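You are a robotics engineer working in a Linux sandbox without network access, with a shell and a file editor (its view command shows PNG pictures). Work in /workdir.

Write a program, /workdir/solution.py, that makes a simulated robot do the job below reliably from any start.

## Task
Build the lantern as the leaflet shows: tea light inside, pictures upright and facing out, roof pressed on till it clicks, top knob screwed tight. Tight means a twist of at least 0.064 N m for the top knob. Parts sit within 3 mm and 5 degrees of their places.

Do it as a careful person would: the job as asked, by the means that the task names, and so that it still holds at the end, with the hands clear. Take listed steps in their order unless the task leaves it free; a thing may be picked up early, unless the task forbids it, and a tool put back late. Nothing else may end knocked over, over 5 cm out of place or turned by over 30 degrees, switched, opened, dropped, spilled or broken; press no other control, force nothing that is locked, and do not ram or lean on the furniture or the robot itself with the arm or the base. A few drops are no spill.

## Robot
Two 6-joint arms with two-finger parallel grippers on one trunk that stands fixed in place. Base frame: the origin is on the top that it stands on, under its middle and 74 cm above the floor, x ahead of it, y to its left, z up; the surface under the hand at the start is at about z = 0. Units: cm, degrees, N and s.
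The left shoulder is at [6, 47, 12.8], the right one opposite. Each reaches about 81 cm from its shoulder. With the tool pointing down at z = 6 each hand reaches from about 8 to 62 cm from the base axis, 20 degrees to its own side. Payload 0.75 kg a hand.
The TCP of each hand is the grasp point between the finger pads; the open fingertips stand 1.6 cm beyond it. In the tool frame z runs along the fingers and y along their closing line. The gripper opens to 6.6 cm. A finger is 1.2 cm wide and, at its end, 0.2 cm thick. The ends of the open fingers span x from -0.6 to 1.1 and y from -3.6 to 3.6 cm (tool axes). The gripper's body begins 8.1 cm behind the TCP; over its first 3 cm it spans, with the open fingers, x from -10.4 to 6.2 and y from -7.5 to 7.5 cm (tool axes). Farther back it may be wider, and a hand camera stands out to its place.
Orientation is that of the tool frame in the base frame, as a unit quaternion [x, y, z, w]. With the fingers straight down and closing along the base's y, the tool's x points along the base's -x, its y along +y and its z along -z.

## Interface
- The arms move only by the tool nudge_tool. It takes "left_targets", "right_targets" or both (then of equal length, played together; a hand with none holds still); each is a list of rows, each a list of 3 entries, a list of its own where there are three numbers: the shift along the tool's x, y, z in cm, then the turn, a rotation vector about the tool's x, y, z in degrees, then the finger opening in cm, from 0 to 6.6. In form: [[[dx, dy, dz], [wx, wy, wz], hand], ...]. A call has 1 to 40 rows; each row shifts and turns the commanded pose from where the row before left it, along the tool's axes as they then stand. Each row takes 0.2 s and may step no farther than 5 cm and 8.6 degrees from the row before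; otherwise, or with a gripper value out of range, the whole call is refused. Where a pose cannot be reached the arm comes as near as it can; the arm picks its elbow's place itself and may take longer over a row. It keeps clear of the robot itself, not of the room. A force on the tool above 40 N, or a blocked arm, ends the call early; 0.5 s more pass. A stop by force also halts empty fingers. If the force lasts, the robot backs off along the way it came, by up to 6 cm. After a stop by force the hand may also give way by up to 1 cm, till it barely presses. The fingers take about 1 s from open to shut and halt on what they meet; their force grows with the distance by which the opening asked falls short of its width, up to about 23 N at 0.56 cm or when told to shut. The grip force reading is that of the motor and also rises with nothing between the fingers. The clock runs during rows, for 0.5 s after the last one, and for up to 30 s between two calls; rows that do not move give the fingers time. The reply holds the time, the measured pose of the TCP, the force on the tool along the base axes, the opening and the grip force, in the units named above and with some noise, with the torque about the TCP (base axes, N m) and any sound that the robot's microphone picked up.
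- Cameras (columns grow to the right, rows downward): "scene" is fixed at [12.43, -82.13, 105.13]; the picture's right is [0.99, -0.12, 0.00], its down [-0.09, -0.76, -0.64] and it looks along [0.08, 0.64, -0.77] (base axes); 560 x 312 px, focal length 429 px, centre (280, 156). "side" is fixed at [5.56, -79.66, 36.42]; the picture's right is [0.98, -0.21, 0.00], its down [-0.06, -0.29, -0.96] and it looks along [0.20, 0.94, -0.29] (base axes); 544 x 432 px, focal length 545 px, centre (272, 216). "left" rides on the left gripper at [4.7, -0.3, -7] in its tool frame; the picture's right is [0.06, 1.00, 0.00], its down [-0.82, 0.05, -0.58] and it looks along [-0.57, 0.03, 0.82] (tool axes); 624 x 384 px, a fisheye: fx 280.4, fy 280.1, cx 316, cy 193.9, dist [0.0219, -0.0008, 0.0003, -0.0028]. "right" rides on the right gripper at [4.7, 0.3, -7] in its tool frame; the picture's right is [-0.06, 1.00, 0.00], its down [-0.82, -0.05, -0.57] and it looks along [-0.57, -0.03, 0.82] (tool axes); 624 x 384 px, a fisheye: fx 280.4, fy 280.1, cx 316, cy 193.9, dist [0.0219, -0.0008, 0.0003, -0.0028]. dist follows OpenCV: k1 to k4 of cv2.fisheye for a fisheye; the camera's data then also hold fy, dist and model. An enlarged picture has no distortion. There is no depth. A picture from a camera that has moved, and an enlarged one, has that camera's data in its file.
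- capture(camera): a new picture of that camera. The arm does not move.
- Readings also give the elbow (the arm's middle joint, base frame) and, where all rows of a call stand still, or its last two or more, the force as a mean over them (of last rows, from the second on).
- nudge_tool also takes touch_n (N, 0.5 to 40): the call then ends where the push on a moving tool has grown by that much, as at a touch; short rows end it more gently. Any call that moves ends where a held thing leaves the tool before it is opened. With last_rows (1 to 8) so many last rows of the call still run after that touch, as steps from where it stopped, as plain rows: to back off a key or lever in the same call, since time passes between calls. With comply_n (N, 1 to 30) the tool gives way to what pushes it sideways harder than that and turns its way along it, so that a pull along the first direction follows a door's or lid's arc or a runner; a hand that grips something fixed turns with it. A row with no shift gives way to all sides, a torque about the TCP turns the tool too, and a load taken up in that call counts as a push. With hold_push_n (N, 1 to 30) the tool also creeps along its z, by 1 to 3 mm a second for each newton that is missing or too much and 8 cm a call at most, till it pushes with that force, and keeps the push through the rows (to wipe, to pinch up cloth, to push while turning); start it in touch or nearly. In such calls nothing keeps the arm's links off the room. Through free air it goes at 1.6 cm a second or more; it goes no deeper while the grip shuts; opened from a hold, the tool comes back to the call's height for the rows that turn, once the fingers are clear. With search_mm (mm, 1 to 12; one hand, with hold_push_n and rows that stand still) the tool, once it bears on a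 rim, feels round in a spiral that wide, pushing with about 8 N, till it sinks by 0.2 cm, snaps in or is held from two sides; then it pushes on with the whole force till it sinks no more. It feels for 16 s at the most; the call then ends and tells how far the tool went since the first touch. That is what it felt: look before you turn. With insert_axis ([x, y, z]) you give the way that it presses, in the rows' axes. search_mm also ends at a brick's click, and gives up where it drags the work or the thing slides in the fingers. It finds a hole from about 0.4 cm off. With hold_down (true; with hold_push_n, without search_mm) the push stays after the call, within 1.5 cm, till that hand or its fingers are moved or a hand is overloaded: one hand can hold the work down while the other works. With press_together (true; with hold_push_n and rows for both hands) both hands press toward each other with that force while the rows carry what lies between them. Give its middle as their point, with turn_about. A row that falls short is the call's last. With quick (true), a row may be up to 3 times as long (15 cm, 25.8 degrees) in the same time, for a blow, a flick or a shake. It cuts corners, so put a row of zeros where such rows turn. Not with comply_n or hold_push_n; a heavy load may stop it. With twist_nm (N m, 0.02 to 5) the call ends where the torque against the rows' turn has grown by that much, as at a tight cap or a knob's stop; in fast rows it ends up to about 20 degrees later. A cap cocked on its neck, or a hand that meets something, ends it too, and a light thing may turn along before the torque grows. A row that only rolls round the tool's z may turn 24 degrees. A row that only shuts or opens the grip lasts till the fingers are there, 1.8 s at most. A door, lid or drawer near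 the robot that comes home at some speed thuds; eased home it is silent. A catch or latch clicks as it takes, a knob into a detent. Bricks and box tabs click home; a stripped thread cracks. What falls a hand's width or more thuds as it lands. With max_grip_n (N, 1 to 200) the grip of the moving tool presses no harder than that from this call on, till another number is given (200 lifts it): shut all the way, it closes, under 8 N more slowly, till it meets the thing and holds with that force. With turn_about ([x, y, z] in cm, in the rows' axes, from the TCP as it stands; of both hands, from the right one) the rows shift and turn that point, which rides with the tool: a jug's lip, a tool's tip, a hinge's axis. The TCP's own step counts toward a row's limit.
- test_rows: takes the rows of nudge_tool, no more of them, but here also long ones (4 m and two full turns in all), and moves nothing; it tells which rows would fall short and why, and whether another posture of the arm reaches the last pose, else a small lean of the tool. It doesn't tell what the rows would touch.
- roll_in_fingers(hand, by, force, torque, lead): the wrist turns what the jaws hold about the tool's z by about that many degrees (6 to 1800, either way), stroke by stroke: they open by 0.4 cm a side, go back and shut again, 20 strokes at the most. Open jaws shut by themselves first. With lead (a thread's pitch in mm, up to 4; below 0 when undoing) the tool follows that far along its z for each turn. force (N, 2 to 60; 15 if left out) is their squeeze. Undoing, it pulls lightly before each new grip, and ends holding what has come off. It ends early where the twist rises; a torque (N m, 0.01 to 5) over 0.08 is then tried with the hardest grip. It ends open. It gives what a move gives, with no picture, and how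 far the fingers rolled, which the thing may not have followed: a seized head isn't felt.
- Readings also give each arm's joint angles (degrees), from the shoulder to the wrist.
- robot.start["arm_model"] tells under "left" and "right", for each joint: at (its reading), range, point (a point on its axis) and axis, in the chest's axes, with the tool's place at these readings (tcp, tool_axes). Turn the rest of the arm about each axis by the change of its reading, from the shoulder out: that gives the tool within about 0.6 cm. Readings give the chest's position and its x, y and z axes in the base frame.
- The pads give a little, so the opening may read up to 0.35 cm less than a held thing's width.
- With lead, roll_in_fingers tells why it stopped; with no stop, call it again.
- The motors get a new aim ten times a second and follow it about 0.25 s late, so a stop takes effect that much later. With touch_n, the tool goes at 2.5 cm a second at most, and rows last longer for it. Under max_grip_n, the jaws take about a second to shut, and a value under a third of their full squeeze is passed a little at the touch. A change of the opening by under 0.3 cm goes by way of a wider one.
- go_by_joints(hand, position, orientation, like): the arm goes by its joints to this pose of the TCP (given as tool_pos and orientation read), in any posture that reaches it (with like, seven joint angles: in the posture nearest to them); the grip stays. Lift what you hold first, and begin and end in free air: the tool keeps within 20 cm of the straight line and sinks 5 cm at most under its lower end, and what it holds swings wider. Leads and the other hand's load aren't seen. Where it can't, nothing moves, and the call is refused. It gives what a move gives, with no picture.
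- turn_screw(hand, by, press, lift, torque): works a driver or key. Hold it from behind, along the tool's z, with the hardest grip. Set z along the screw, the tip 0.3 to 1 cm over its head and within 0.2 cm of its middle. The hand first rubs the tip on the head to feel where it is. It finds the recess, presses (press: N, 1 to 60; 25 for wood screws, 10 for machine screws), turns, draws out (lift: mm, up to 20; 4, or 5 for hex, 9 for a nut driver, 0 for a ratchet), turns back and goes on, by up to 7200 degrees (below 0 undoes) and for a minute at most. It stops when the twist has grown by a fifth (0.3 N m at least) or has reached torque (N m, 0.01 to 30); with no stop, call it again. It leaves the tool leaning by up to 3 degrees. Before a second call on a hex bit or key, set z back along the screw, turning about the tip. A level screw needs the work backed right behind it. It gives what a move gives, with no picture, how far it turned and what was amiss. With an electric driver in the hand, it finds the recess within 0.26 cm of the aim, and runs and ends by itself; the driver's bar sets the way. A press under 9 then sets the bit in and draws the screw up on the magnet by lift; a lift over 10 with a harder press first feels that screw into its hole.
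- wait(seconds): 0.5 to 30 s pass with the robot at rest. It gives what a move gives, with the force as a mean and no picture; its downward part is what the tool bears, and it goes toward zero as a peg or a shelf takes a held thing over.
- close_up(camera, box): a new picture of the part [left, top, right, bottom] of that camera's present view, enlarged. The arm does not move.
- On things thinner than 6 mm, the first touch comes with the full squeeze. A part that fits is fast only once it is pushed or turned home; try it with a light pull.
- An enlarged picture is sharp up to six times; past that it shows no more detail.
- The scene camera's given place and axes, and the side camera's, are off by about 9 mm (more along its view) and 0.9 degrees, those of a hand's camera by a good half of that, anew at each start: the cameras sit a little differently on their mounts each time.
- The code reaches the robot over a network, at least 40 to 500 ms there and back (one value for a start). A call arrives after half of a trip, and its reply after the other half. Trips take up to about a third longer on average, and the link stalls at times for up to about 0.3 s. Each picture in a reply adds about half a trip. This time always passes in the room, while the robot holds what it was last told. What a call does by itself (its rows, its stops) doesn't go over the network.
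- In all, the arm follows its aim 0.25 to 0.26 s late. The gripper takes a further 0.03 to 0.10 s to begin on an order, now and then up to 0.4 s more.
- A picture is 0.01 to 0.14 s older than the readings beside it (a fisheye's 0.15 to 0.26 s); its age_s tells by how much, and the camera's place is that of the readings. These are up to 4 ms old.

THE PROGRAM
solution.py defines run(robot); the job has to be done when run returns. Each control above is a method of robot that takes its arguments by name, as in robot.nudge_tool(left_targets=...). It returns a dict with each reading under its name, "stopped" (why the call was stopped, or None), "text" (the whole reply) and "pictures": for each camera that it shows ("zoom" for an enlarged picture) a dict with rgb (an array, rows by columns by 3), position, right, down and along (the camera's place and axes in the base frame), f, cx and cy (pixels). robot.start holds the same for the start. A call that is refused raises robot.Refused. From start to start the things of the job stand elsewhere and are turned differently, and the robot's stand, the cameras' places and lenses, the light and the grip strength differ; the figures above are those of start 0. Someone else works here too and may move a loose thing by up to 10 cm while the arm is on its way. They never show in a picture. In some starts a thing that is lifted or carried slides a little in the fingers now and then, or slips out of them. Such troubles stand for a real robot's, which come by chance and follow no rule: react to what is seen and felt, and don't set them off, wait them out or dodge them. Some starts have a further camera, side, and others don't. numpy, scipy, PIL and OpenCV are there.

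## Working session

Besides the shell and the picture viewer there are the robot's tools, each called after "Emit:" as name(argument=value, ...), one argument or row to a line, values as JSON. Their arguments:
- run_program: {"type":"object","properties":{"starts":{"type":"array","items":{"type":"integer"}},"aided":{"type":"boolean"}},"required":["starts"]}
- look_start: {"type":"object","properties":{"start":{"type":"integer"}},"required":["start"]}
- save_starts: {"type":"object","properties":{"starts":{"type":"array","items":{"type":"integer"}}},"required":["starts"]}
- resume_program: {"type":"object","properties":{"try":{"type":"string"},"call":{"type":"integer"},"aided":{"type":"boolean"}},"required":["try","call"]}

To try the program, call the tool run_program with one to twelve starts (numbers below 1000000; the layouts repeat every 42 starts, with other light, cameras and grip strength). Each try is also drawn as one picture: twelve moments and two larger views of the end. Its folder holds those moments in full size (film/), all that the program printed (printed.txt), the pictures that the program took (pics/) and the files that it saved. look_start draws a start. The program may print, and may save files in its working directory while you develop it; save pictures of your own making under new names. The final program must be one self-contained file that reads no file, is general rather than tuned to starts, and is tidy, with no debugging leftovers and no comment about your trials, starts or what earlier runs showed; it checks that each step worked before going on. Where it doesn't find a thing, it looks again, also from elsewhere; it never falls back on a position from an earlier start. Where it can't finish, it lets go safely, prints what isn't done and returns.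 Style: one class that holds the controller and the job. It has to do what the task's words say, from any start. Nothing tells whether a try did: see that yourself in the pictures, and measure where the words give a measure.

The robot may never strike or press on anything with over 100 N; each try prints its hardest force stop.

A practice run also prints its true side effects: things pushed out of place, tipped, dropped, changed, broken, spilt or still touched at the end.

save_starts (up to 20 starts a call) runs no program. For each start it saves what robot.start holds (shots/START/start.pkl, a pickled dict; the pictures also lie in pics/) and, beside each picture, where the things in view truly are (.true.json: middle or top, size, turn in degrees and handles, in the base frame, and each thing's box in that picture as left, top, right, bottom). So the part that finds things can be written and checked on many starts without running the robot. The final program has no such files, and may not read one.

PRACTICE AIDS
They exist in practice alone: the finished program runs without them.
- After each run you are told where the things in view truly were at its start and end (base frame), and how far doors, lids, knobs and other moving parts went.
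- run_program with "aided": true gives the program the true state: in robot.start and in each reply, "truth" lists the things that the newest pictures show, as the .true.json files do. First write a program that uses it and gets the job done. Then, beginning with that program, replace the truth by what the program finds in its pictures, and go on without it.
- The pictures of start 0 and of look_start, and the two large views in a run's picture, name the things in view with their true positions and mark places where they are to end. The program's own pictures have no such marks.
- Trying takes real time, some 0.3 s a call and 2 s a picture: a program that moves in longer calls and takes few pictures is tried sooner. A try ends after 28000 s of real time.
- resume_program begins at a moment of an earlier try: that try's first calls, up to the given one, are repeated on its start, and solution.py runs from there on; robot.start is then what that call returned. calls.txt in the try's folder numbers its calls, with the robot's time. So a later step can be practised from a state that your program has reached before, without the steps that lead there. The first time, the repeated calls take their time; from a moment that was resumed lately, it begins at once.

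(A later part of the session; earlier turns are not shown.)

```bash
cd /workdir && cat src/c_job.py
```

```text
    # ------------------------------------------------------------ planning

    def effort(self, arm, poses, opening, *touched):
        """Cost of taking the hand through the poses: strained postures and want of clearance."""
        cost, angles = 0.0, None
        for pose in poses:
            angles = self.posture(arm, pose, angles)
            cost += self.strain(arm, angles)
            if cost == np.inf:
                break
            cost += 5 * max(0, 0.8 - self.gap(self.balls(arm, angles, opening)[1], *touched)) ** 2
        return cost

    def vantage(self, arm, target, poses, facing=None):
        """A posture from which the arm sees the target, clear of the other hand at its poses.

        A panel, whose face looks along facing, is best seen aslant and steeply, against the bench.
        """
        worker = self.other(arm)
        busy = [self.balls(worker, self.posture(worker, pose), 3)[1] for pose in poses]
        everywhere = np.concatenate(busy)
        choices, steep = [], 28 if facing is None else 40
        for yaw, far, pitch, lean in product(range(0, 360, 15), (22, 25, 29, 34, 40), (18, 28, 40), (10, 25, 40)):
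            sight = (turn(z=yaw) @ turn(y=pitch))[:3, 0]
            slant = 0 if facing is None else abs(turn(z=yaw)[:3, 0] @ facing) - 0.72
            choices.append((far / 6 + abs(pitch - steep) / 12 + abs(55 - lean - pitch) / 40 + 12 * slant ** 2,
                            shift(*(target - far * sight)) @ downward(yaw, lean) @ shift(*-arm.mount[:3, 3])))
        best = np.inf, None
        for cost, pose in sorted(choices, key=lambda choice: choice[0]):
            if cost > best[0]:
                break
            eye = apply(pose, arm.mount[:3, 3])
            sights = np.c_[np.linspace(eye, target, 8)[:-2], np.linspace(1, 2.5, 6)]
            hand = np.c_[apply(pose, HAND_BALLS[:, :3]), HAND_BALLS[:, 3]]
            if self.apart(hand, everywhere) < 3 or self.apart(sights, busy[0]) < 0 or self.gap(sights[:4]) < 0:
                continue
            angles = self.posture(arm, pose)
            cost += self.strain(arm, angles)
            if cost < best[0]:
                balls = self.balls(arm, angles, OPEN)[1]
                if min(self.gap(balls), self.apart(balls, everywhere)) > 3:
                    best = cost, angles
        return best[1]

    def panel_plan(self):
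        """(panel, arm, grip, seat) for the panel to be set next, out of the easiest sharing of all."""
        panels = [panel for panel in self.panels if panel.seat is None]
        seats = [seat for seat in PANEL_SEATS if not any(panel.seat is seat for panel in self.panels)]
        table = {}
        for arm, side, lean in product(self.arms, (-90, 90), (0, 8, 16, 24, 32)):
            grip = shift(0, -np.sign(side) * 1.0, PANEL_HEIGHT - 1.5) @ downward(side, lean) @ shift(*-PINCH)
            takes = [self.effort(arm, [shift(z=z) @ panel.pose @ grip for z in (4, 0)], 2, *self.panels)
                     for panel in panels]
            gives = [self.effort(arm, [self.frame.pose @ shift(z=9.5) @ seat @ grip], 0.3) for seat in seats]
            for (i, take), (j, give) in product(enumerate(takes), enumerate(gives)):
                cost = 0.4 * take + give + (lean / 20) ** 2 + 1
                if (i, j) not in table or cost < table[i, j][0]:
                    table[i, j] = min(cost, 1e3), arm, grip
        order = min(permutations(range(len(seats))), key=lambda o: sum(table[pair][0] for pair in enumerate(o)))
        i, j = min(enumerate(order), key=lambda pair: table[pair][0])
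        return panels[i], *table[i, j][1:], seats[j]

    def loose_plan(self, thing, places, hover, touched, leans):
        """The easiest way to bring a thing from the bench to one of the places."""
        best = Record(cost=np.inf)
        for arm, lean in product(self.arms, leans):
            grip = self.top_grip(thing, lean)
            give, place = min((self.effort(arm, [shift(z=z) @ place @ grip for z in (hover, 0)], thing.width,
                                           thing, *touched) + (lean / 18) ** 2, i) for i, place in enumerate(places))
            if give < best.cost:
                take, yaw = self.easiest_take(arm, thing, thing.pose, grip)
                if take + give < best.cost:
                    best = Record(cost=take + give, arm=arm, grip=grip, yaw=yaw, place=place)
        return best

    @staticmethod
    def top_grip(thing, lean):
        along, height = thing.pinch
        return shift(z=height + abs(lean) / 100) @ downward(0, lean) @ shift(-along, 0, -PINCH[2])

    def easiest_take(self, arm, thing, pose, grip):
        """(cost, yaw) of the best turn of the grip about a thing that stands at the pose."""
        return min((self.effort(arm, [shift(z=z) @ pose @ turn(z=yaw) @ grip for z in (6, 0)],
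                                thing.width + 2.2, thing), yaw) for yaw in thing.spins)

    def free_spot(self, thing):
        """The clear place on the bench where both hands get at the thing most easily."""
        def cost(place):
            room = self.gap(np.array([[*place[:2, 3], 1, thing.model.radius]]), thing)
            if room < 2:
                return np.inf
            takes = [self.easiest_take(arm, thing, place, self.top_grip(thing, 0))[0] for arm in self.arms]
            return sum(takes) - 0.2 * min(room, 6) + 0.01 * norm((place - thing.pose)[:2, 3])

        return min((shift(*point) for point in box(range(8, 38, 3), range(-9, 10, 3), [0])), key=cost)

    @staticmethod
    def hover(thing, seat):
        """Height over its seat at which a carried thing clears the lantern."""
        return max(thing.mouth, POST_TOP - seat[2, 3]) + 2.5

    def lantern(self):
        return [self.frame] + [thing for thing in self.things if thing.seat is not None]

    # ------------------------------------------------------------ finding

    def lookouts(self):
        return [(arm, shift(x, side * y, z) @ downward(side * yaw, -5))
                for x, y, z, yaw in LOOKOUTS for arm, side in zip(self.arms, (1, -1))]

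    def look_out(self, arm, pose):
        angles = self.posture(arm, pose)
        arm.grip = OPEN
        self.travel(arm, angles)
        return self.take_stock(arm)

    def look_at(self, place, arms, yaws=range(0, 360, 45)):
        """Takes stock from the easiest pose that shows the place between the fingers, if any is in reach."""
        ways = list(product(arms, [place @ turn(z=yaw) @ shift(-11, 0, 22) @ downward(0, 5) for yaw in yaws]))
        costs = [self.effort(arm, [pose], OPEN) + norm(pose[:3, 3] - arm.points[1]) / 100 for arm, pose in ways]
        return self.look_out(*ways[np.argmin(costs)]) if min(costs) < np.inf else None

    def survey(self):
        """Looks over the bench from both hands till the frame, the racks and the pictures are made out."""
        self.reset()
        lookouts = self.lookouts()[0:8:2] + self.lookouts()[1:8:2]
        shots = [(self.look_out(arm, pose), arm.angles)
                 for arm, pose in lookouts[self.setbacks:] + lookouts[:self.setbacks]]
        for view, angles in shots:
            view.pose = forward(view.arm, angles + self.slip(view.arm, angles))[0] @ view.arm.mount
        for _, place in spot([view for view, _ in shots], LEAFLET)[:1]:
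            self.put(self.leaflet, place, doubt(1, 1, 0.02, 0.1, 0.1, 2))
        for thing in [self.frame] + self.racks:
            self.find(thing)
        for arm in self.arms:
            views = (self.look_at(self.frame.pose, [arm], yaws) for yaws in (QUARTERS, range(45, 360, 90)))
            if not any(view and view.framed for view in views):
                raise RuntimeError(f"the {arm.name} hand does not see the frame where it should be")
        for slant, panel in product((0, 25, -25), self.panels):
            if panel.evidence < 0.8:
                self.look_at(panel.pose, self.arms, (slant, slant + 180))
        if min(panel.evidence for panel in self.panels) < 0.8:
            raise RuntimeError("the panels' pictures can't be made out")
        self.surveyed = True

    def find(self, thing):
        """Searches for a thing: where it was last, where the scene camera shows its colours, then all over."""
        if thing.pose is None and thing.origin is not None:
            self.look_at(shift(*thing.origin[:2, 3]), self.arms)
        if thing.pose is None:
            scene = make_view(self.robot.capture(camera="scene")["pictures"]["scene"], np.ones(3, np.float32))
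            for _, place in spot([scene], thing.model)[:2]:
                if thing.pose is None:
                    self.look_at(place, self.arms)
        for arm, pose in self.lookouts()[::-1]:
            if thing.pose is None:
                self.look_out(arm, pose)
        if thing.pose is None:
            raise RuntimeError(f"the {thing.name} can't be found")

    # ------------------------------------------------------------ handling

    def grasp(self, arm, thing, grip):
        """Takes the thing with the tool at grip (in the thing's axes), looking on the way down."""
        arm.grip = min(thing.width + 2.2, OPEN)
        self.park(self.other(arm))
        self.travel(arm, self.posture(arm, shift(z=6) @ thing.pose @ grip))
        for height in (3.5, 1.5, 0):
            thing.origin = thing.pose
            view = self.look(arm, apply(thing.pose, thing.model.corners))
            for rack in self.racks:
                self.match(view, rack)
            self.loosen(thing, doubt(0.1, 0.1, 0, 0, 0, 0.5))
            if not self.match(view, thing, 0.45, doubt(1, 1, 0, 0, 0, 8)):
                self.forget(thing)
                raise RuntimeError(f"the {thing.name} is not where it was")
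            self.lower(arm, inv(grip), thing.pose, height, 2)
        self.set_grip(arm, SHUT)
        if not self.holds(arm, thing):
            self.set_grip(arm, thing.width + 2.2)
            self.forget(thing)
            raise RuntimeError(f"the fingers missed the {thing.name}")
        arm.load, thing.holder, thing.origin = thing, arm, thing.pose
        held = inv(arm.pose) @ thing.pose
        self.put(thing, arm.pose @ shift(y=-held[1, 3]) @ held, doubt(0.1, 0.1, 0.1, 1.5, 1.5, 1.5))
        self.lift(arm, 11 if self.over_lantern(arm) else 5)

    def over_lantern(self, arm):
        return self.frame.pose is not None and norm((arm.pose - self.frame.pose)[:2, 3]) < 7

    def lift(self, arm, height):
        start = arm.pose
        upright = shift(*start[:3, 3])
        for rise in (1.0, height - 1.0):
            self.steer(arm, inv(start) @ upright, upright, rise)

    def release(self, arm, room):
        """Opens the fingers by so much and leaves the thing where it was held."""
        self.ease(arm)
        pose, thing = arm.load.pose, self.drop(arm)
        self.put(thing, pose, doubt(0.15, 0.15, 0.2, 1.5, 1.5, 1.5), self.frame)
        self.set_grip(arm, thing.width + room)

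    def set_down(self, arm, place):
        """Stands the held thing at a place on the bench or in a rack."""
        thing = arm.load
        self.travel(arm, self.posture(arm, shift(z=4) @ place @ inv(thing.in_hand)))
        view = self.look(arm, apply(thing.pose, thing.model.corners), 80)
        for rack in self.racks:
            self.match(view, rack)
        self.match(view, thing, wider=self.slide(thing))
        self.lower(arm, thing.in_hand, place, 2.2, 1)
        self.lower(arm, thing.in_hand, place, -1, 0.3, 8)
        self.release(arm, 2)
        self.put(thing, place, doubt(0.5, 0.5, 0.02, 0.1, 0.1, 3))
        self.lift(arm, 6)

    def fetch(self, thing, seats, leans):
        """Takes a loose thing in a hand that reaches one of its seats, by way of the other if need be."""
        def plan():
            return self.loose_plan(thing, [self.frame.pose @ seat for seat in seats],
                                   self.hover(thing, seats[0]), self.lantern(), leans)

        def take(way):
            self.spin(thing, way.yaw)
            self.grasp(way.arm, thing, way.grip)

        self.find(thing)
        direct = plan()
        if direct.cost > 2.6:
            place = self.free_spot(thing)
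            places = [place @ turn(z=yaw) for yaw in range(0, 360, 30)]
            relay = self.loose_plan(thing, places, 4, [], (0, 10, -10, 20, -20, 30, -30))
            if relay.cost + 1 < direct.cost:
                take(relay)
                self.set_down(relay.arm, places[relay.place])
                direct = plan()
        if direct.cost == np.inf:
            raise RuntimeError(f"the {thing.name} is out of reach")
        take(direct)
        thing.goal = seats[direct.place]

    @staticmethod
    def slide(thing):
        """How far the thing may have moved by itself: between the fingers, or when let go."""
        if not thing.holder:
            return doubt(0.3, 0.3, 0.3, 3, 3, 3)
        link = adjoint(inv(thing.in_hand) @ shift(*PINCH))
        return link @ SLIDE @ link.T

    def watch(self, arm, thing):
        """Measures the thing and the lantern from both hands; False if neither finds the thing."""
        self.loosen(thing, doubt(0.02, 0.02, 0.02, 0.2, 0.2, 0.2))
        self.loosen(self.frame, doubt(0.01, 0.01, 0, 0, 0, 0.05))
        lantern = apply(self.frame.pose, LANTERN)
        seen = framed = False
        for camera, part in ((arm, np.zeros((1, 3))), (self.other(arm), thing.model.corners)):
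            view = self.look(camera, np.r_[lantern, apply(thing.pose, part)], 10)
            framed |= self.match(view, self.frame, wider=doubt(0.2, 0.2, 0.1, 1, 1, 2))
            if thing is self.knob:
                framed |= self.match(view, self.roof)
            seen |= self.match(view, thing, wider=self.slide(thing))
        if not framed:
            for camera in self.arms:
                self.loosen(camera, np.diag(ARM_DOUBT / 3) ** 2)
            raise RuntimeError("the frame can't be seen in its place")
        return seen

    def carry(self, thing, rolls=(0,)):
        """Brings the held thing over its seat and the other hand's camera to where it sees both."""
        arm, watcher = thing.holder, self.other(thing.holder)
        target = self.frame.pose @ thing.goal
        poses = [target @ shift(z=z) @ inv(thing.in_hand) @ turn(z=roll)
                 for roll in rolls for z in (self.hover(thing, thing.goal), thing.mouth, 0)]
        self.travel(arm, self.posture(arm, poses[0]))
        watcher.grip = OPEN
        self.travel(watcher, self.vantage(watcher, apply(target, np.array([0, 0, thing.mouth])), poses,
                                          target[:3, 0] if thing.model is PANEL else None))
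        self.watch(arm, thing)
        return arm

    def line_up(self, arm, seat):
        """Holds the thing just over the mouth of its seat, until a new look agrees."""
        thing = arm.load
        for _ in range(5):
            self.lower(arm, thing.in_hand, self.frame.pose @ seat, thing.mouth + 0.9, 2)
            seen = self.watch(arm, thing)
            offset = self.offset(arm, thing.in_hand, self.frame.pose @ seat)
            if not seen:
                self.loosen(thing, self.slide(thing))
            elif norm(offset[:2]) < 0.35 and norm(offset[3:]) < 2.5 * DEG:
                return
            self.steer(arm, thing.in_hand, self.frame.pose @ seat, thing.mouth + 1.5 - offset[2], 0.9)

    def enter(self, arm, depth, force):
        """Lets the held thing down till it is seen so deep in its seat or clicks, lifting it where it catches."""
        thing, self.clicked = arm.load, False
        for attempt in range(12):
            trial = thing.goal @ turn(z=137 * attempt) @ shift(0.03 * attempt ** 0.5) @ turn(z=-137 * attempt)
            self.line_up(arm, trial)
            sunk = self.lower(arm, thing.in_hand, self.frame.pose @ trial, thing.mouth - depth, 0.3, force)
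            if thing is self.roof and self.clicked:
                return
            if sunk and self.watch(arm, thing):
                offset = self.offset(arm, thing.in_hand, self.frame.pose @ thing.goal)
                if offset[2] < thing.mouth - depth / 2 and norm(offset[:2]) < 0.4:
                    return
            self.steer(arm, thing.in_hand, self.frame.pose @ trial, 1.6, 0)
        self.set_down(arm, thing.origin)
        raise RuntimeError(f"the {thing.name} does not go in")

    def leave(self, arm, room, rise):
        """Lets go of the thing in its seat, draws the hand up and checks that the thing has stayed."""
        thing = arm.load

        def expect_seated():
            self.put(thing, self.frame.pose @ thing.goal, doubt(0.08, 0.08, 0.06, 0.4, 0.4, 0.4), self.frame)

        self.release(arm, room)
        self.lift(arm, rise)
        for _ in range(2):
            expect_seated()
            seen = self.watch(arm, thing)
            offset = log(inv(self.frame.pose @ thing.goal) @ thing.pose)
            if seen and norm(offset[:3]) < 0.6 and norm(offset[3:5]) < 5 * DEG:
                thing.seat = thing.goal
                expect_seated()
                return
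        if not seen:
            self.forget(thing)
        raise RuntimeError(f"the {thing.name} has not stayed in its seat")

    def roll(self, arm, angle, sink=0.0):
        """Turns the wrist about the fingers, or about what they hold."""
        pivot = shift(*arm.load.in_hand[:2, 3]) if arm.load else np.eye(4)
        aim = shift(z=-sink) @ arm.aim @ pivot
        return self.send(arm, [aim @ turn(z=share * angle) @ inv(pivot) for share in (0.5, 1)])

    def screw(self, arm, angle):
        """Turns the knob on by the angle and notes the twist against it.

        The hand sinks with the thread, since a pull on the knob would undo the roof's catch.
        """
        reply = self.roll(arm, angle, PITCH * angle / 360)
        self.twists.append(-arm.read[:3, 2] @ reply[arm.name + "_wrist_torque"])

    def catch_thread(self, arm):
        """Turns the held knob on the stud, centred and lightly pressed; True once it has sunk into the thread."""
        knob = self.knob
        self.line_up(arm, knob.goal)
        seat = self.roof.pose @ inv(self.roof.seat) @ knob.goal
        self.lower(arm, knob.in_hand, seat, 0.9, 0.25, 8)
        for yaw in range(30, 2 * STROKE + 1, 30):
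            self.screw(arm, 30)
            loose = self.thread_left() > 0.85
            if loose or arm.push < DRAG:
                self.steer(arm, knob.in_hand, seat @ turn(z=-yaw), -0.15 * (arm.push < 10), 0.5 * loose)
        if self.watch(arm, knob) and self.thread_left() < 0.88:
            return True
        self.roll(arm, -2 * STROKE, -0.3)
        self.steer(arm, knob.in_hand, seat, 1.6, 0)
        return False

    def stroke(self, arm):
        """Turns the knob as far as the wrist goes, or till the twist shows it to be tight."""
        self.set_grip(arm, SHUT)
        brisk = 30 if self.thread_left() > 0.45 else 8
        while self.clicked and not self.tight and self.holds(arm, self.knob):
            room = STROKE - arm.sense * arm.angles[5] / DEG
            if room < 3:
                break
            self.screw(arm, min(room, 1.5 if self.recent_twists()[-3:].max() > 0.055 else brisk))
            twists = self.recent_twists()
            self.tight = self.thread_left() < 0.6 and (twists[-1] > TIGHT_ONCE or twists.mean() > TIGHT_MEAN)
        self.set_grip(arm, 4)

    def recent_twists(self):
        """What the last twists have had beyond the wrist's own friction."""
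        return np.array(self.twists[-10:]) - np.median(self.twists)

    def thread_left(self):
        return (inv(self.roof.pose) @ self.knob.pose)[2, 3] - (KNOB_SEAT - ROOF_SEAT)

    def over_roof(self, arm, along, spacing):
        """(anchor, target) that put the fingers upright on the roof's middle, at the nearest yaw in that spacing."""
        facing = inv(self.roof.pose) @ arm.pose
        yaw = spacing * round(np.arctan2(-facing[0, 1], facing[1, 1]) / DEG / spacing)
        return shift(along, 0, PINCH[2]) @ inv(downward(yaw)), self.roof.pose

    def press_roof(self, arm):
        """Presses the roof home again, with the fingertips on both sides of its boss."""
        anchor, target = self.over_roof(arm, PINCH[0], 90)
        self.steer(arm, anchor, target, 1.2, 1)
        self.watch(arm, self.knob)
        self.lower(arm, anchor, target, 3.1, 1)
        for _ in range(12):
            if not self.clicked:
                self.send(arm, [shift(z=-0.25) @ arm.aim])
        self.lift(arm, 5)

    def back_off(self, arm):
        """Draws the hand straight up, clear of whatever it was at, and has a look."""
        if not arm.load and arm.grip == SHUT:
            self.set_grip(arm, min(arm.opening + 1.4, OPEN))
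        for _ in range(6):
            if self.clearance(arm, arm.angles)[0] < 2.5 or arm.pose[2, 3] < 10:
                self.lift(arm, 2)
        if not arm.load:
            self.take_stock(arm)

    # ------------------------------------------------------------ the job

    def set_light(self):
        if not self.light.holder:
            self.fetch(self.light, [shift(z=FLOOR) @ turn(z=yaw) for yaw in QUARTERS], [FINGER_LEAN])
        arm = self.carry(self.light)
        self.enter(arm, 0.4, 8)
        self.lower(arm, self.light.in_hand, self.frame.pose @ self.light.goal, 0, 0.3, 7)
        self.leave(arm, 2, 11)

    def set_panel(self):
        panel = next((panel for panel in self.panels if panel.holder), None)
        if panel is None:
            panel, arm, grip, panel.goal = self.panel_plan()
            self.grasp(arm, panel, grip)
        arm = self.carry(panel)
        self.enter(arm, 0.6, 10)
        self.lower(arm, panel.in_hand, self.frame.pose @ panel.goal, 0.1, 0.8, 13)
        if self.offset(arm, panel.in_hand, self.frame.pose @ panel.goal)[2] > 1.3:
            raise RuntimeError("the panel sticks in its grooves")
        self.leave(arm, 1.4, 5)

    def set_roof(self):
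        if not self.roof.holder:
            self.fetch(self.roof, [shift(z=ROOF_SEAT) @ turn(z=yaw) for yaw in QUARTERS], (0, -10, 10, -20, 20))
        arm = self.carry(self.roof)
        self.enter(arm, 3, 20)
        self.leave(arm, 1.6, 6)

    def set_knob(self):
        """Stands the knob on the roof's stud and gives it its first turn."""
        knob = self.knob
        if not knob.holder:
            self.fetch(knob, [shift(z=KNOB_SEAT) @ turn(z=yaw) for yaw in QUARTERS], [0])
        angles = self.posture(knob.holder, self.frame.pose @ knob.goal @ inv(knob.in_hand))
        if angles is not None:
            knob.goal = knob.goal @ turn(z=knob.holder.sense * angles[5] / DEG + STROKE)
        arm = self.screwer = self.carry(knob, range(0, 2 * STROKE + 1, 45))
        if not any(self.catch_thread(arm) for _ in range(3)):
            raise RuntimeError("the top knob does not catch the thread")
        pose = knob.pose
        self.put(self.drop(arm), pose, doubt(0.1, 0.1, 0.15, 1, 1, 0.1), self.roof)
        knob.seat = knob.goal
        self.set_grip(arm, 4)

    def tighten(self):
        """Screws the knob down stroke by stroke, centring the open fingers on it in between."""
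        arm, knob = self.screwer, self.knob
        for _ in range(20):
            if not self.clicked:
                self.press_roof(arm)
            if self.tight and self.clicked:
                self.lift(arm, 6)
                return
            for share in (0.5, 1):
                self.roll(arm, share * (-STROKE - arm.sense * arm.angles[5] / DEG), -0.4)
                self.loosen(knob, doubt(0, 0, 0.1, 0, 0, 0))
                if not self.watch(arm, knob):
                    self.forget(knob)
                    raise RuntimeError("the top knob has come off")
            anchor, target = self.over_roof(arm, 0, 1)
            while self.offset(arm, anchor, target)[2] < 5.7:
                self.steer(arm, anchor, target, 0.5)
            self.lower(arm, anchor, target, 5.2, 0.6)
            self.stroke(arm)
        raise RuntimeError("the top knob does not tighten")

    def steps_left(self):
        return [(name, step) for name, step, done in (
            ("survey", self.survey, self.surveyed),
            ("tea light", self.set_light, self.light.seat is not None),
            *[("panel", self.set_panel, panel.seat is not None) for panel in self.panels],
            ("roof", self.set_roof, self.roof.seat is not None),
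            ("top knob", self.set_knob, self.knob.seat is not None),
            ("tightening", self.tighten, self.tight and self.clicked)) if not done]

    def attempt(self, step, *arguments):
        try:
            step(*arguments)
        except (RuntimeError, self.robot.Refused) as trouble:
            print("Setback:", trouble)
            return False
        return True

    def build(self):
        while self.steps_left() and self.setbacks < 8:
            if not self.attempt(self.steps_left()[0][1]):
                self.setbacks += 1
                for arm in self.arms:
                    self.attempt(self.back_off, arm)
        for arm in self.arms:
            if arm.load:
                self.attempt(self.set_down, arm, arm.load.origin)
            self.attempt(self.park, arm)
        left = [name for name, _ in self.steps_left()]
        print("Not done: " + ", ".join(left) if left else "The lantern is built.")


def run(robot):
    LanternBuilder(robot).build()
```

```bash
cd /workdir && cat src/b_core.py
```

```text
# ---------------------------------------------------------------- the controller and the job

JOINTS = [0, 1, 3, 4, 5, 6]
# Standard deviations: joint offsets, sag under load, play in the joints, camera mount.
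PLAY = np.array([0.35, 0.5, 0.6, 0.7, 0.7, 0.6]) * DEG
ARM_DOUBT = np.r_[np.array([1.2, 1, 1, 2.5, 1.8, 2.5]) * DEG, [0.8 * DEG] * 6, PLAY, [0.45] * 3, [0.4 * DEG] * 3]
OPEN, SHUT = 6.6, 0.0
# The upward force that a freely sinking hand reads (N), and how a blocked one's grows (N per cm).
DRAG, STIFFNESS = 3.5, 10.0


def doubt(*deviations):
    """Covariance of a pose from its standard deviations in cm and degrees."""
    return np.diag(np.array(deviations) * [1, 1, 1, DEG, DEG, DEG]) ** 2


# A fit farther than this from what the filter expects (squared standard deviations) is not believed.
GATE = 22
# How a thing may slide between the pads, in tool axes at the fingertips.
SLIDE = doubt(0.4, 0.05, 0.5, 1.5, 8, 1.5)
PANEL_SEATS = [turn(z=yaw) @ shift(GROOVE, 0, FLOOR) for yaw in QUARTERS]
ROOF_SEAT, KNOB_SEAT, PITCH = 9.2, 13.7, 0.24
# The fingers widen more on one side: at this lean they pass midway between the posts (degrees).
FINGER_LEAN = 5
# The wrist turns the knob from this far before its middle position to this far past it (degrees).
STROKE = 135
# Twists that count as tight (N m), in a single reading and in a mean: over what is asked, for their noise.
TIGHT_ONCE, TIGHT_MEAN = 0.17, 0.1
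# Where the left hand looks from (x, y, z, yaw); the right one mirrors it.
LOOKOUTS = ((14, 14, 25, -20), (26, 16, 22, -95), (28, 26, 23, -145), (16, 28, 26, -15),
            (20, 26, 24, 175), (24, 34, 24, 50), (16, 14, 24, -130), (28, 14, 22, 10))


class LanternBuilder:
    def __init__(self, robot):
        self.robot = robot
        self.cov = np.zeros((0, 0))
        self.things, self.twists = [], []
        self.surveyed = self.clicked = self.tight = False
        self.screwer, self.setbacks = None, 0
        self.arms = [self.add_arm(name) for name in ("left", "right")]
        self.frame = self.add("frame", FRAME)
        self.racks = [self.add("rack", RACK) for _ in range(2)]
        self.panels = [self.add("panel", PANEL, width=0.3, mouth=POST_TOP - FLOOR) for _ in range(4)]
        self.light = self.add("tea light", LIGHT, width=3.7, mouth=0.7, pinch=[0.35, 1.05], spins=range(0, 360, 15))
        self.roof = self.add("roof", ROOF, width=2.96, mouth=0.6, pinch=[0.35, 3.0], spins=QUARTERS)
        self.knob = self.add("top knob", KNOB, width=2.58, mouth=1.0, pinch=[0.1, 0.3], spins=range(0, 360, 15))
        self.leaflet = self.add("leaflet", LEAFLET)
        self.body = [Record(model=TRUNK, pose=np.eye(4))] + [
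            Record(model=COLUMN, pose=shift(*arm.points[1, :2])) for arm in self.arms]
        self.read(robot.start)
        self.first_cov = self.cov.copy()
        for arm in self.arms:
            side = np.sign(arm.points[1, 1])
            arm.aim, arm.home = arm.read, self.posture(arm, shift(24, side * 38, 28) @ downward(-side * 25))

    # ------------------------------------------------------------ the filter

    def grow(self, deviations):
        size = len(self.cov)
        self.cov = np.pad(self.cov, (0, len(deviations)))
        self.cov[size:, size:] = np.diag(np.square(deviations))
        return slice(size, len(self.cov))

    def add_arm(self, name):
        start = self.robot.start
        data = start["arm_model"][name]
        chest = rigid(start["chest position"], Rotation.from_matrix(np.transpose(start["chest axes"])))
        axes = np.array(data["axis"])[JOINTS] @ chest[:3, :3].T
        tool = chest @ rigid(data["tcp"], Rotation.from_matrix(np.transpose(data["tool_axes"])))
        view = make_view(start["pictures"][name], np.ones(3, np.float32))
        zero, mount = np.array(data["at"])[JOINTS] * DEG, inv(tool) @ view.pose
        return Record(name=name, zero=zero, angles=zero, limits=np.array(data["range"])[JOINTS].T * DEG,
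                      points=apply(chest, np.array(data["point"])[JOINTS]), tool=tool,
                      axes=axes / norm(axes, axis=1, keepdims=True), errors=np.zeros((3, 6)),
                      mount=mount, first_mount=mount, gain=view.gain, index=self.grow(ARM_DOUBT),
                      sense=np.sign(axes[5] @ tool[:3, 2]), grip=OPEN, load=None)

    def add(self, name, part, **facts):
        thing = Record(name=name, model=part, pose=None, holder=None, seat=None, origin=None,
                       index=self.grow(np.ones(6)), **facts)
        self.things.append(thing)
        return thing

    def reset(self):
        """Forgets all that the pictures have shown."""
        self.cov = self.first_cov.copy()
        for arm in self.arms:
            arm.errors, arm.mount = np.zeros((3, 6)), arm.first_mount
        for thing in self.things:
            thing.pose, thing.evidence = None, 0.0
        self.refresh()

    def known(self, *without):
        return [t for t in self.things if t.pose is not None and not any(t is w for w in without)]

    def other(self, arm):
        return self.arms[arm is self.arms[0]]

    def slip(self, arm, angles):
        """What the true joint angles have beyond the read ones."""
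        offset, sag, play = arm.errors
        return offset + sag * levers(arm, angles) + play

    def refresh(self):
        for arm in self.arms:
            arm.pose, arm.twists, _ = forward(arm, arm.angles + self.slip(arm, arm.angles))
            if arm.load:
                arm.load.pose = arm.pose @ arm.load.in_hand

    def read(self, reply):
        """Takes in a reply's readings; what is known of the play fades as the joints move."""
        for arm in self.arms:
            arm.read = rigid(reply[arm.name + "_tool_pos"], Rotation.from_quat(reply[arm.name + "_orientation"]))
            rough = np.array(reply[arm.name + "_joint angles"])[JOINTS] * DEG
            angles = inverse(arm, arm.read, rough)
            angles = rough if angles is None else angles
            kept = np.exp(-norm(angles - arm.angles) / (40 * DEG))
            play = slice(arm.index.start + 12, arm.index.start + 18)
            arm.errors[2] *= kept
            self.cov[play] *= kept
            self.cov[:, play] *= kept
            self.cov[play, play] += np.diag((1 - kept ** 2) * PLAY ** 2)
            arm.angles, arm.opening = angles, reply[arm.name + "_opening"]
            arm.push = reply[arm.name + "_wrist_force"][2]
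        self.listen(reply)
        self.refresh()

    def listen(self, reply):
        """Keeps track of the roof's catch, which snaps as it takes and pops as it lets go."""
        for sounds in re.findall("heard.*", reply["text"]):
            for sound in re.findall("snap|pop", sounds):
                self.clicked = sound == "snap"

    def adjust(self, step):
        for arm in self.arms:
            arm.errors += step[arm.index][:18].reshape(3, 6)
            arm.mount = arm.mount @ exp(step[arm.index][18:])
        for thing in self.known():
            if thing.holder:
                thing.in_hand = thing.in_hand @ exp(step[thing.index])
            else:
                thing.pose = thing.pose @ exp(step[thing.index])
        self.refresh()

    def put(self, thing, pose, spread, base=None):
        """Sets a thing's pose anew, with its doubt counted from the base thing's pose if given."""
        thing.pose = pose
        if thing.holder:
            thing.in_hand = inv(thing.holder.pose) @ pose
        link = np.zeros((6, len(self.cov))) if base is None else adjoint(inv(pose)) @ self.motion(base)
        shared = link @ self.cov
        self.cov[thing.index], self.cov[:, thing.index] = shared, shared.T
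        self.cov[thing.index, thing.index] = shared @ link.T + spread

    def loosen(self, thing, spread):
        self.cov[thing.index, thing.index] += spread

    def spin(self, thing, yaw):
        """Turns the axes of a symmetric thing about its upright."""
        back = adjoint(turn(z=-yaw))
        thing.pose = thing.pose @ turn(z=yaw)
        self.cov[thing.index] = back @ self.cov[thing.index]
        self.cov[:, thing.index] = self.cov[:, thing.index] @ back.T

    def arm_motion(self, arm, camera=False):
        """How the tool or its camera moves in the base frame with the filter's state."""
        slopes = np.zeros((6, len(self.cov)))
        slopes[:, arm.index] = np.c_[arm.twists, arm.twists * levers(arm, arm.angles), arm.twists,
                                     adjoint(arm.pose @ arm.mount) * camera]
        return slopes

    def motion(self, thing):
        slopes = self.arm_motion(thing.holder) if thing.holder else np.zeros((6, len(self.cov)))
        if thing.index:
            slopes[:, thing.index] = adjoint(thing.pose)
        return slopes

    # ------------------------------------------------------------ looking

    def look(self, arm, points=None, margin=25):
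        """A picture from a hand's camera: all of its view, or enlarged around the points."""
        if points is None:
            reply = self.robot.capture(camera=arm.name)
        else:
            arm.lens.pose = arm.pose @ arm.mount
            pixels = np.clip(project(arm.lens, points), 0, arm.lens.size)
            far = norm(points.mean(0) - arm.lens.pose[:3, 3])
            half = np.clip(max(np.ptp(pixels, axis=0).max() / 2 + margin, 2000 / far), 55, 170)
            middle = np.clip((pixels.min(0) + pixels.max(0)) / 2, half, arm.lens.size - half)
            frame = [int(v) for v in np.r_[middle - half, middle + half]]
            reply = self.robot.close_up(camera=arm.name, box=frame)
        self.listen(reply)
        view = make_view(reply["pictures"][arm.name if points is None else "zoom"], arm.gain)
        view.arm, view.pose, arm.gain = arm, arm.pose @ arm.mount, view.gain
        if points is None:
            arm.lens = Record(focal=view.focal, centre=view.centre, fisheye=view.fisheye, size=view.size)
        return view

    def scenery(self, view, thing):
        """All that may hide the thing or lie behind it."""
        masks = [Record(model=MASKS[side], pose=arm.pose @ shift(y=side * arm.opening / 2))
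                 for arm in self.arms for side in (1, -1)]
        masks.append(Record(model=HAND_MASK, pose=self.other(view.arm).pose))
        return self.known(thing) + self.body + masks

    def match(self, view, thing, least=0.5, wider=None, others=None):
        """Fits the thing to the view and updates the filter if enough of its edges are found.

        wider is a doubt that the thing is granted on top where it then fits much better.
        """
        arm = view.arm

        def relative():
            view.pose = arm.pose @ arm.mount
            return inv(view.pose) @ (thing.pose if thing.index else arm.pose)

        def likely_fit(prior):
            twist, left, support = fit(view, thing.model, thing.pose, others, prior)
            return twist, left, support * (twist @ np.linalg.solve(prior, twist) < GATE)

        seen = relative()
        slopes = adjoint(inv(thing.pose)) @ (self.motion(thing) - self.arm_motion(arm, camera=True))
        grain = norm(seen[:3, 3]) / min(view.focal[0], 900)
        noise = doubt(*[0.005 + 0.25 * grain] * 3, *[0.05 + 1.5 * grain] * 3)
        prior = slopes @ self.cov @ slopes.T + noise
        others = self.scenery(view, thing) if others is None else others
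        twist, left, support = likely_fit(prior)
        if wider is not None and support < 0.85:
            second = likely_fit(prior + wider)
            if second[2] > max(support + 0.12, 0.6):
                self.loosen(thing, wider)
                (twist, left, support), prior = second, prior + wider
        if support < least:
            return False
        gain = self.cov @ slopes.T @ inv(prior)
        goal = seen @ exp((prior - noise) @ np.linalg.solve(prior, twist))
        for _ in range(3):
            self.adjust(gain @ log(inv(relative()) @ goal))
        relative()
        self.cov -= gain @ (prior - left) @ gain.T
        self.cov = (self.cov + self.cov.T) / 2
        return True

    def match_fingers(self, view):
        """Finds where the camera sits from the outline of its own fingers."""
        arm = view.arm
        part = model(*[((FINGER + [0, arm.opening / 2, 0]) * [1, side, 1], BLACK) for side in (1, -1)])
        ends = part.points[:, 2] > -2
        part.points, part.runs, part.front, part.back = (
            values[ends] for values in (part.points, part.runs, part.front, part.back))
        return self.match(view, Record(name="fingers", model=part, pose=arm.pose, holder=arm, index=None), 0.6, others=[])

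    def in_sight(self, view, thing, points):
        """Which of a thing's points nothing else hides in the view."""
        sights = points - view.pose[:3, 3]
        far = norm(sights, axis=1)
        return cast(self.scenery(view, thing), view.pose[:3, 3], sights / far[:, None])[0] > far

    def discover(self, view, thing, least):
        """Spots a thing that stands on the bench and confirms it by its edges."""
        for score, pose in spot([view], thing.model):
            shown = self.in_sight(view, thing, apply(pose, thing.model.probes[0][1] * [1, 1, 0])).mean()
            if min(score, shown - 0.15) >= least and norm((pose - view.pose)[:3, 3]) < 55:
                self.put(thing, pose, doubt(1.5, 1.5, 0.02, 0.1, 0.1, 7 if len(thing.model.yaws) > 1 else 0.1))
                if self.match(view, thing, 0.6):
                    return True
                thing.pose = None
        return False

    def read_picture(self, view, panel):
        """Looks closely at the panel's near face, if it shows, for more than smooth shading.

        The evidence adds up over the views, and the model is turned so that the picture faces +x.
        """
        eye = apply(inv(panel.pose), view.pose[:3, 3]) - [0, 0, 5]
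        if abs(eye[0]) < 0.15 * norm(eye) or self.in_sight(view, panel, apply(panel.pose, FACE)).mean() < 0.7:
            return
        view = self.look(view.arm, apply(panel.pose, PANEL.corners))
        found = self.match(view, panel, 0.6)
        points = apply(panel.pose, FACE)
        shades = lookup(view.tones[..., 0], project(view, points), np.nan)
        clear = self.in_sight(view, panel, points) & np.isfinite(shades)
        if found and clear.mean() > 0.65:
            _, y, z = FACE[clear].T
            smooth = np.c_[np.ones_like(y), y, z, y * z, z * z]
            detail = shades[clear] - smooth @ np.linalg.lstsq(smooth, shades[clear], rcond=None)[0]
            contrast = np.percentile(abs(detail), 85)
            panel.evidence += np.sign(eye[0]) * np.clip((contrast - 0.08) / 0.04, -1, 1)
            if panel.evidence < 0:
                panel.evidence *= -1
                self.spin(panel, 180)

    def take_stock(self, arm):
        """Looks from where the hand is: refines what is known and searches for the rest."""
        view = self.look(arm)
        if not arm.load:
            self.match_fingers(view)
        if self.frame.pose is None:
            view.framed = self.discover(view, self.frame, 0.3)
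        else:
            view.framed = self.match(view, self.frame, 0.55)
        for rack in self.racks:
            if rack.pose is not None:
                self.match(view, rack, 0.55)
        for rack, panels in zip(self.racks, (self.panels[:2], self.panels[2:])):
            if rack.pose is None and self.discover(view, rack, 0.4):
                for panel, place in zip(panels, (-5, 5)):
                    self.put(panel, rack.pose @ shift(0, place, 0.4), doubt(0.05, 0.5, 0.03, 0.2, 1, 0.3), rack)
        for panel in self.panels:
            if panel.pose is not None and panel.seat is None and self.match(view, panel, 0.55):
                if not self.surveyed and panel.evidence < 1.8:
                    self.read_picture(view, panel)
        for thing, least in ((self.roof, 0.45), (self.knob, 0.55), (self.light, 0.6)):
            if thing.pose is None:
                self.discover(view, thing, least)
        return view

    # ------------------------------------------------------------ moving

    def posture(self, arm, pose, seed=None):
        """Read joint angles that truly put the tool at the pose, or None if out of range."""
        if seed is None:
            wrist = apply(pose, np.array([0, 0, -20.0])) - arm.points[1]
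            ahead = arm.points[4] - arm.points[1]
            swing = np.angle(complex(*wrist[:2]) / complex(*ahead[:2])) * arm.axes[0, 2]
            if norm(wrist) > 60.2:
                return None
            seed = np.r_[arm.zero[0] + swing, np.array([10, 80, 0, 80, 0]) * DEG]
            facing = inv(forward(arm, seed)[0]) @ pose
            seed[5] = arm.sense * np.arctan2(facing[1, 0] - facing[0, 1], facing[0, 0] + facing[1, 1])
        angles = inverse(arm, pose, seed)
        if angles is None:
            return None
        angles = angles - self.slip(arm, angles - self.slip(arm, angles))
        angles[5] = (angles[5] + np.pi) % (2 * np.pi) - np.pi
        return angles

    def strain(self, arm, angles):
        """A posture's cost: nought when at ease, growing toward the limits, infinite beyond."""
        if angles is None:
            return np.inf
        low, high = arm.limits / DEG
        low[2:5], high[3] = (26, -100, 12), 100
        room = np.minimum(angles / DEG - low, high - angles / DEG) - 4
        if room.min() < 0:
            return np.inf
        return (np.maximum(0, 1 - room / [10, 10, 25, 40, 15, 15]) ** 2) @ [1, 1, 4, 1, 1, 1]

    def balls(self, arm, angles, opening):
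        """Spheres that cover the hand and the forearm in a posture."""
        pose, _, joints = forward(arm, angles + self.slip(arm, angles))
        finger = FINGER_BALLS + [0, opening / 2, 0, 0]
        balls = np.r_[finger, finger * [1, -1, 1, 1], HAND_BALLS]
        forearm = np.linspace(joints[4], joints[2], 6)[1:]
        return pose, np.r_[np.c_[apply(pose, balls[:, :3]), balls[:, 3]], np.c_[forearm, [4.5] * 5]]

    def gap(self, balls, *without):
        """Least distance from the spheres to the things and the robot's fixed parts."""
        things = [thing for thing in self.known(*without) if not thing.holder]
        return min((distance(thing, balls[:, :3]) - balls[:, 3]).min() for thing in things + self.body)

    @staticmethod
    def apart(balls, others):
        return (norm(balls[:, None, :3] - others[:, :3], axis=2) - balls[:, 3:] - others[:, 3]).min()

    def send(self, arm, aims, stride=2.5, rest=1):
        """Leads the arm's aim through read poses in straight pieces."""
        rows, ends, aim = [], [], arm.aim
        for goal in aims:
            step = log(inv(aim) @ goal)
            for left in range(int(max(norm(step[:3]) / stride, norm(step[3:]) / (7 * DEG))) + 1, 0, -1):
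                step = log(inv(aim) @ goal) / left
                aim = aim @ exp(step)
                rows.append([step[:3].tolist(), (step[3:] / DEG).tolist(), arm.grip])
                ends.append(aim)
        rows += [[[0, 0, 0], [0, 0, 0], arm.grip]] * rest
        ends += [aim] * rest
        for first in range(0, len(rows), 40):
            reply = self.robot.nudge_tool(**{arm.name + "_targets": rows[first:first + 40]})
            self.read(reply)
            arm.aim = ends[:first + 40][-1]
            halted = reply["stopped"] or "out of reach" in reply["text"] or norm((arm.aim - arm.read)[:3, 3]) > 3.5
            if halted:
                arm.aim = arm.read
            if arm.load and arm.grip == SHUT and not self.holds(arm, arm.load):
                lost = self.drop(arm)
                self.forget(lost)
                raise RuntimeError(f"the {lost.name} left the fingers")
            if halted:
                raise RuntimeError(f"the {arm.name} arm was stopped")
        return reply

    @staticmethod
    def holds(arm, thing):
        return max(thing.width - 0.6, 0.11) < arm.opening < thing.width + 0.3

    def drop(self, arm):
        thing = arm.load
        arm.load = thing.holder = None
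        return thing

    def forget(self, thing):
        """Gives up what was known of a thing's place; a panel is expected where it was taken."""
        if thing.model is PANEL:
            self.put(thing, thing.origin, doubt(0.3, 0.7, 0.1, 1, 2, 1))
        else:
            thing.origin, thing.pose, thing.seat = thing.pose, None, None

    def move(self, arm, pose):
        """Goes straight to a pose nearby, allowing for how far the arm now trails its aim."""
        angles = self.posture(arm, pose, arm.angles)
        if angles is None:
            raise RuntimeError(f"the {arm.name} arm can't reach")
        return self.send(arm, [forward(arm, angles)[0] @ inv(arm.read) @ arm.aim])

    def clearance(self, arm, angles):
        """How far the arm and its load keep from the bench and all on it, and from the other arm."""
        partner = self.other(arm)
        pose, balls = self.balls(arm, angles, arm.opening)
        if arm.load:
            corners = apply(pose @ arm.load.in_hand, arm.load.model.corners)
            balls = np.r_[np.c_[corners, np.zeros(len(corners))], balls]
        return (min(self.gap(balls), (balls[:, 2] - balls[:, 3]).min()),
                self.apart(balls, self.balls(partner, partner.angles, partner.opening)[1]))

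    def route(self, arm, angles):
        """The lowest arc through the joints to a posture that keeps clear, and what room it has to spare."""
        shares = np.linspace(0, 1, int(np.abs(angles - arm.angles).max() / (5 * DEG)) + 6)
        best = None
        for lift in (0, 5, 10, 16, 24, 34):
            arc = np.outer(np.sin(np.pi * shares) ** 0.7, [0, -lift, 0, 0, 0.6 * lift, 0]) * DEG
            path = np.clip(arm.angles + np.outer(shares, angles - arm.angles) + arc, *(arm.limits + [[0.03], [-0.03]]))
            gaps, aparts = np.transpose([self.clearance(arm, step) for step in path])
            spare = min((gaps - np.interp(shares, (0, 0.3, 0.7, 1), np.minimum(3, (gaps[0], 3, 3, gaps[-1])))).min(),
                        (aparts - np.interp(shares, (0, 0.3, 0.7, 1), (min(4, aparts[0]), 4, 4, 3))).min())
            if best is None or spare > best[1] + 0.2:
                best = path[1:], spare
            if spare > -0.4:
                break
        return best

    def travel(self, arm, angles):
        """Goes to a posture through free air; the other arm makes way if it has to."""
        if angles is None:
            raise RuntimeError(f"the {arm.name} arm can't reach")
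        path, spare = self.route(arm, angles)
        partner = self.other(arm)
        if spare < -0.4 and not partner.load and angles is not arm.home:
            self.park(partner)
            path, spare = self.route(arm, angles)
        self.send(arm, [shift(z=0.3) @ forward(arm, step)[0] for step in path], stride=3.5, rest=2)

    def park(self, arm):
        if np.abs(arm.angles - arm.home).max() > 8 * DEG:
            self.travel(arm, arm.home)

    def set_grip(self, arm, opening):
        arm.grip = opening
        self.send(arm, [], rest=3)

    @staticmethod
    def offset(arm, anchor, target):
        """Twist from the target to the anchor, a pose that rides with the tool."""
        return log(inv(target) @ arm.pose @ anchor)

    def steer(self, arm, anchor, target, rise, gain=0.6):
        """One step up or down that also brings the anchor nearer to the target's upright."""
        offset = self.offset(arm, anchor, target)
        aim = offset * (1 - gain)
        aim[2] = offset[2] + rise
        self.move(arm, target @ exp(aim) @ inv(anchor))

    def lower(self, arm, anchor, target, goal, step, force=12):
        """Steers the anchor down to a height over the target; False if that force is met before."""
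        missing, height = 0.0, self.offset(arm, anchor, target)[2]
        while height > goal + 0.05:
            fall = np.clip(0.6 * (height - goal), 0.2, step)
            self.steer(arm, anchor, target, -fall, 0.6 if missing < 0.15 else 0.2)
            before, height = height, self.offset(arm, anchor, target)[2]
            missing = 0 if before - height > 0.6 * fall else missing + fall - before + height
            if missing > 0.25 and arm.push > force:
                return False
        return True

    def ease(self, arm):
        """Takes the push off the hand without lifting it."""
        if arm.push > DRAG + 1:
            self.send(arm, [shift(z=(arm.push - DRAG) / STIFFNESS) @ arm.aim])
```

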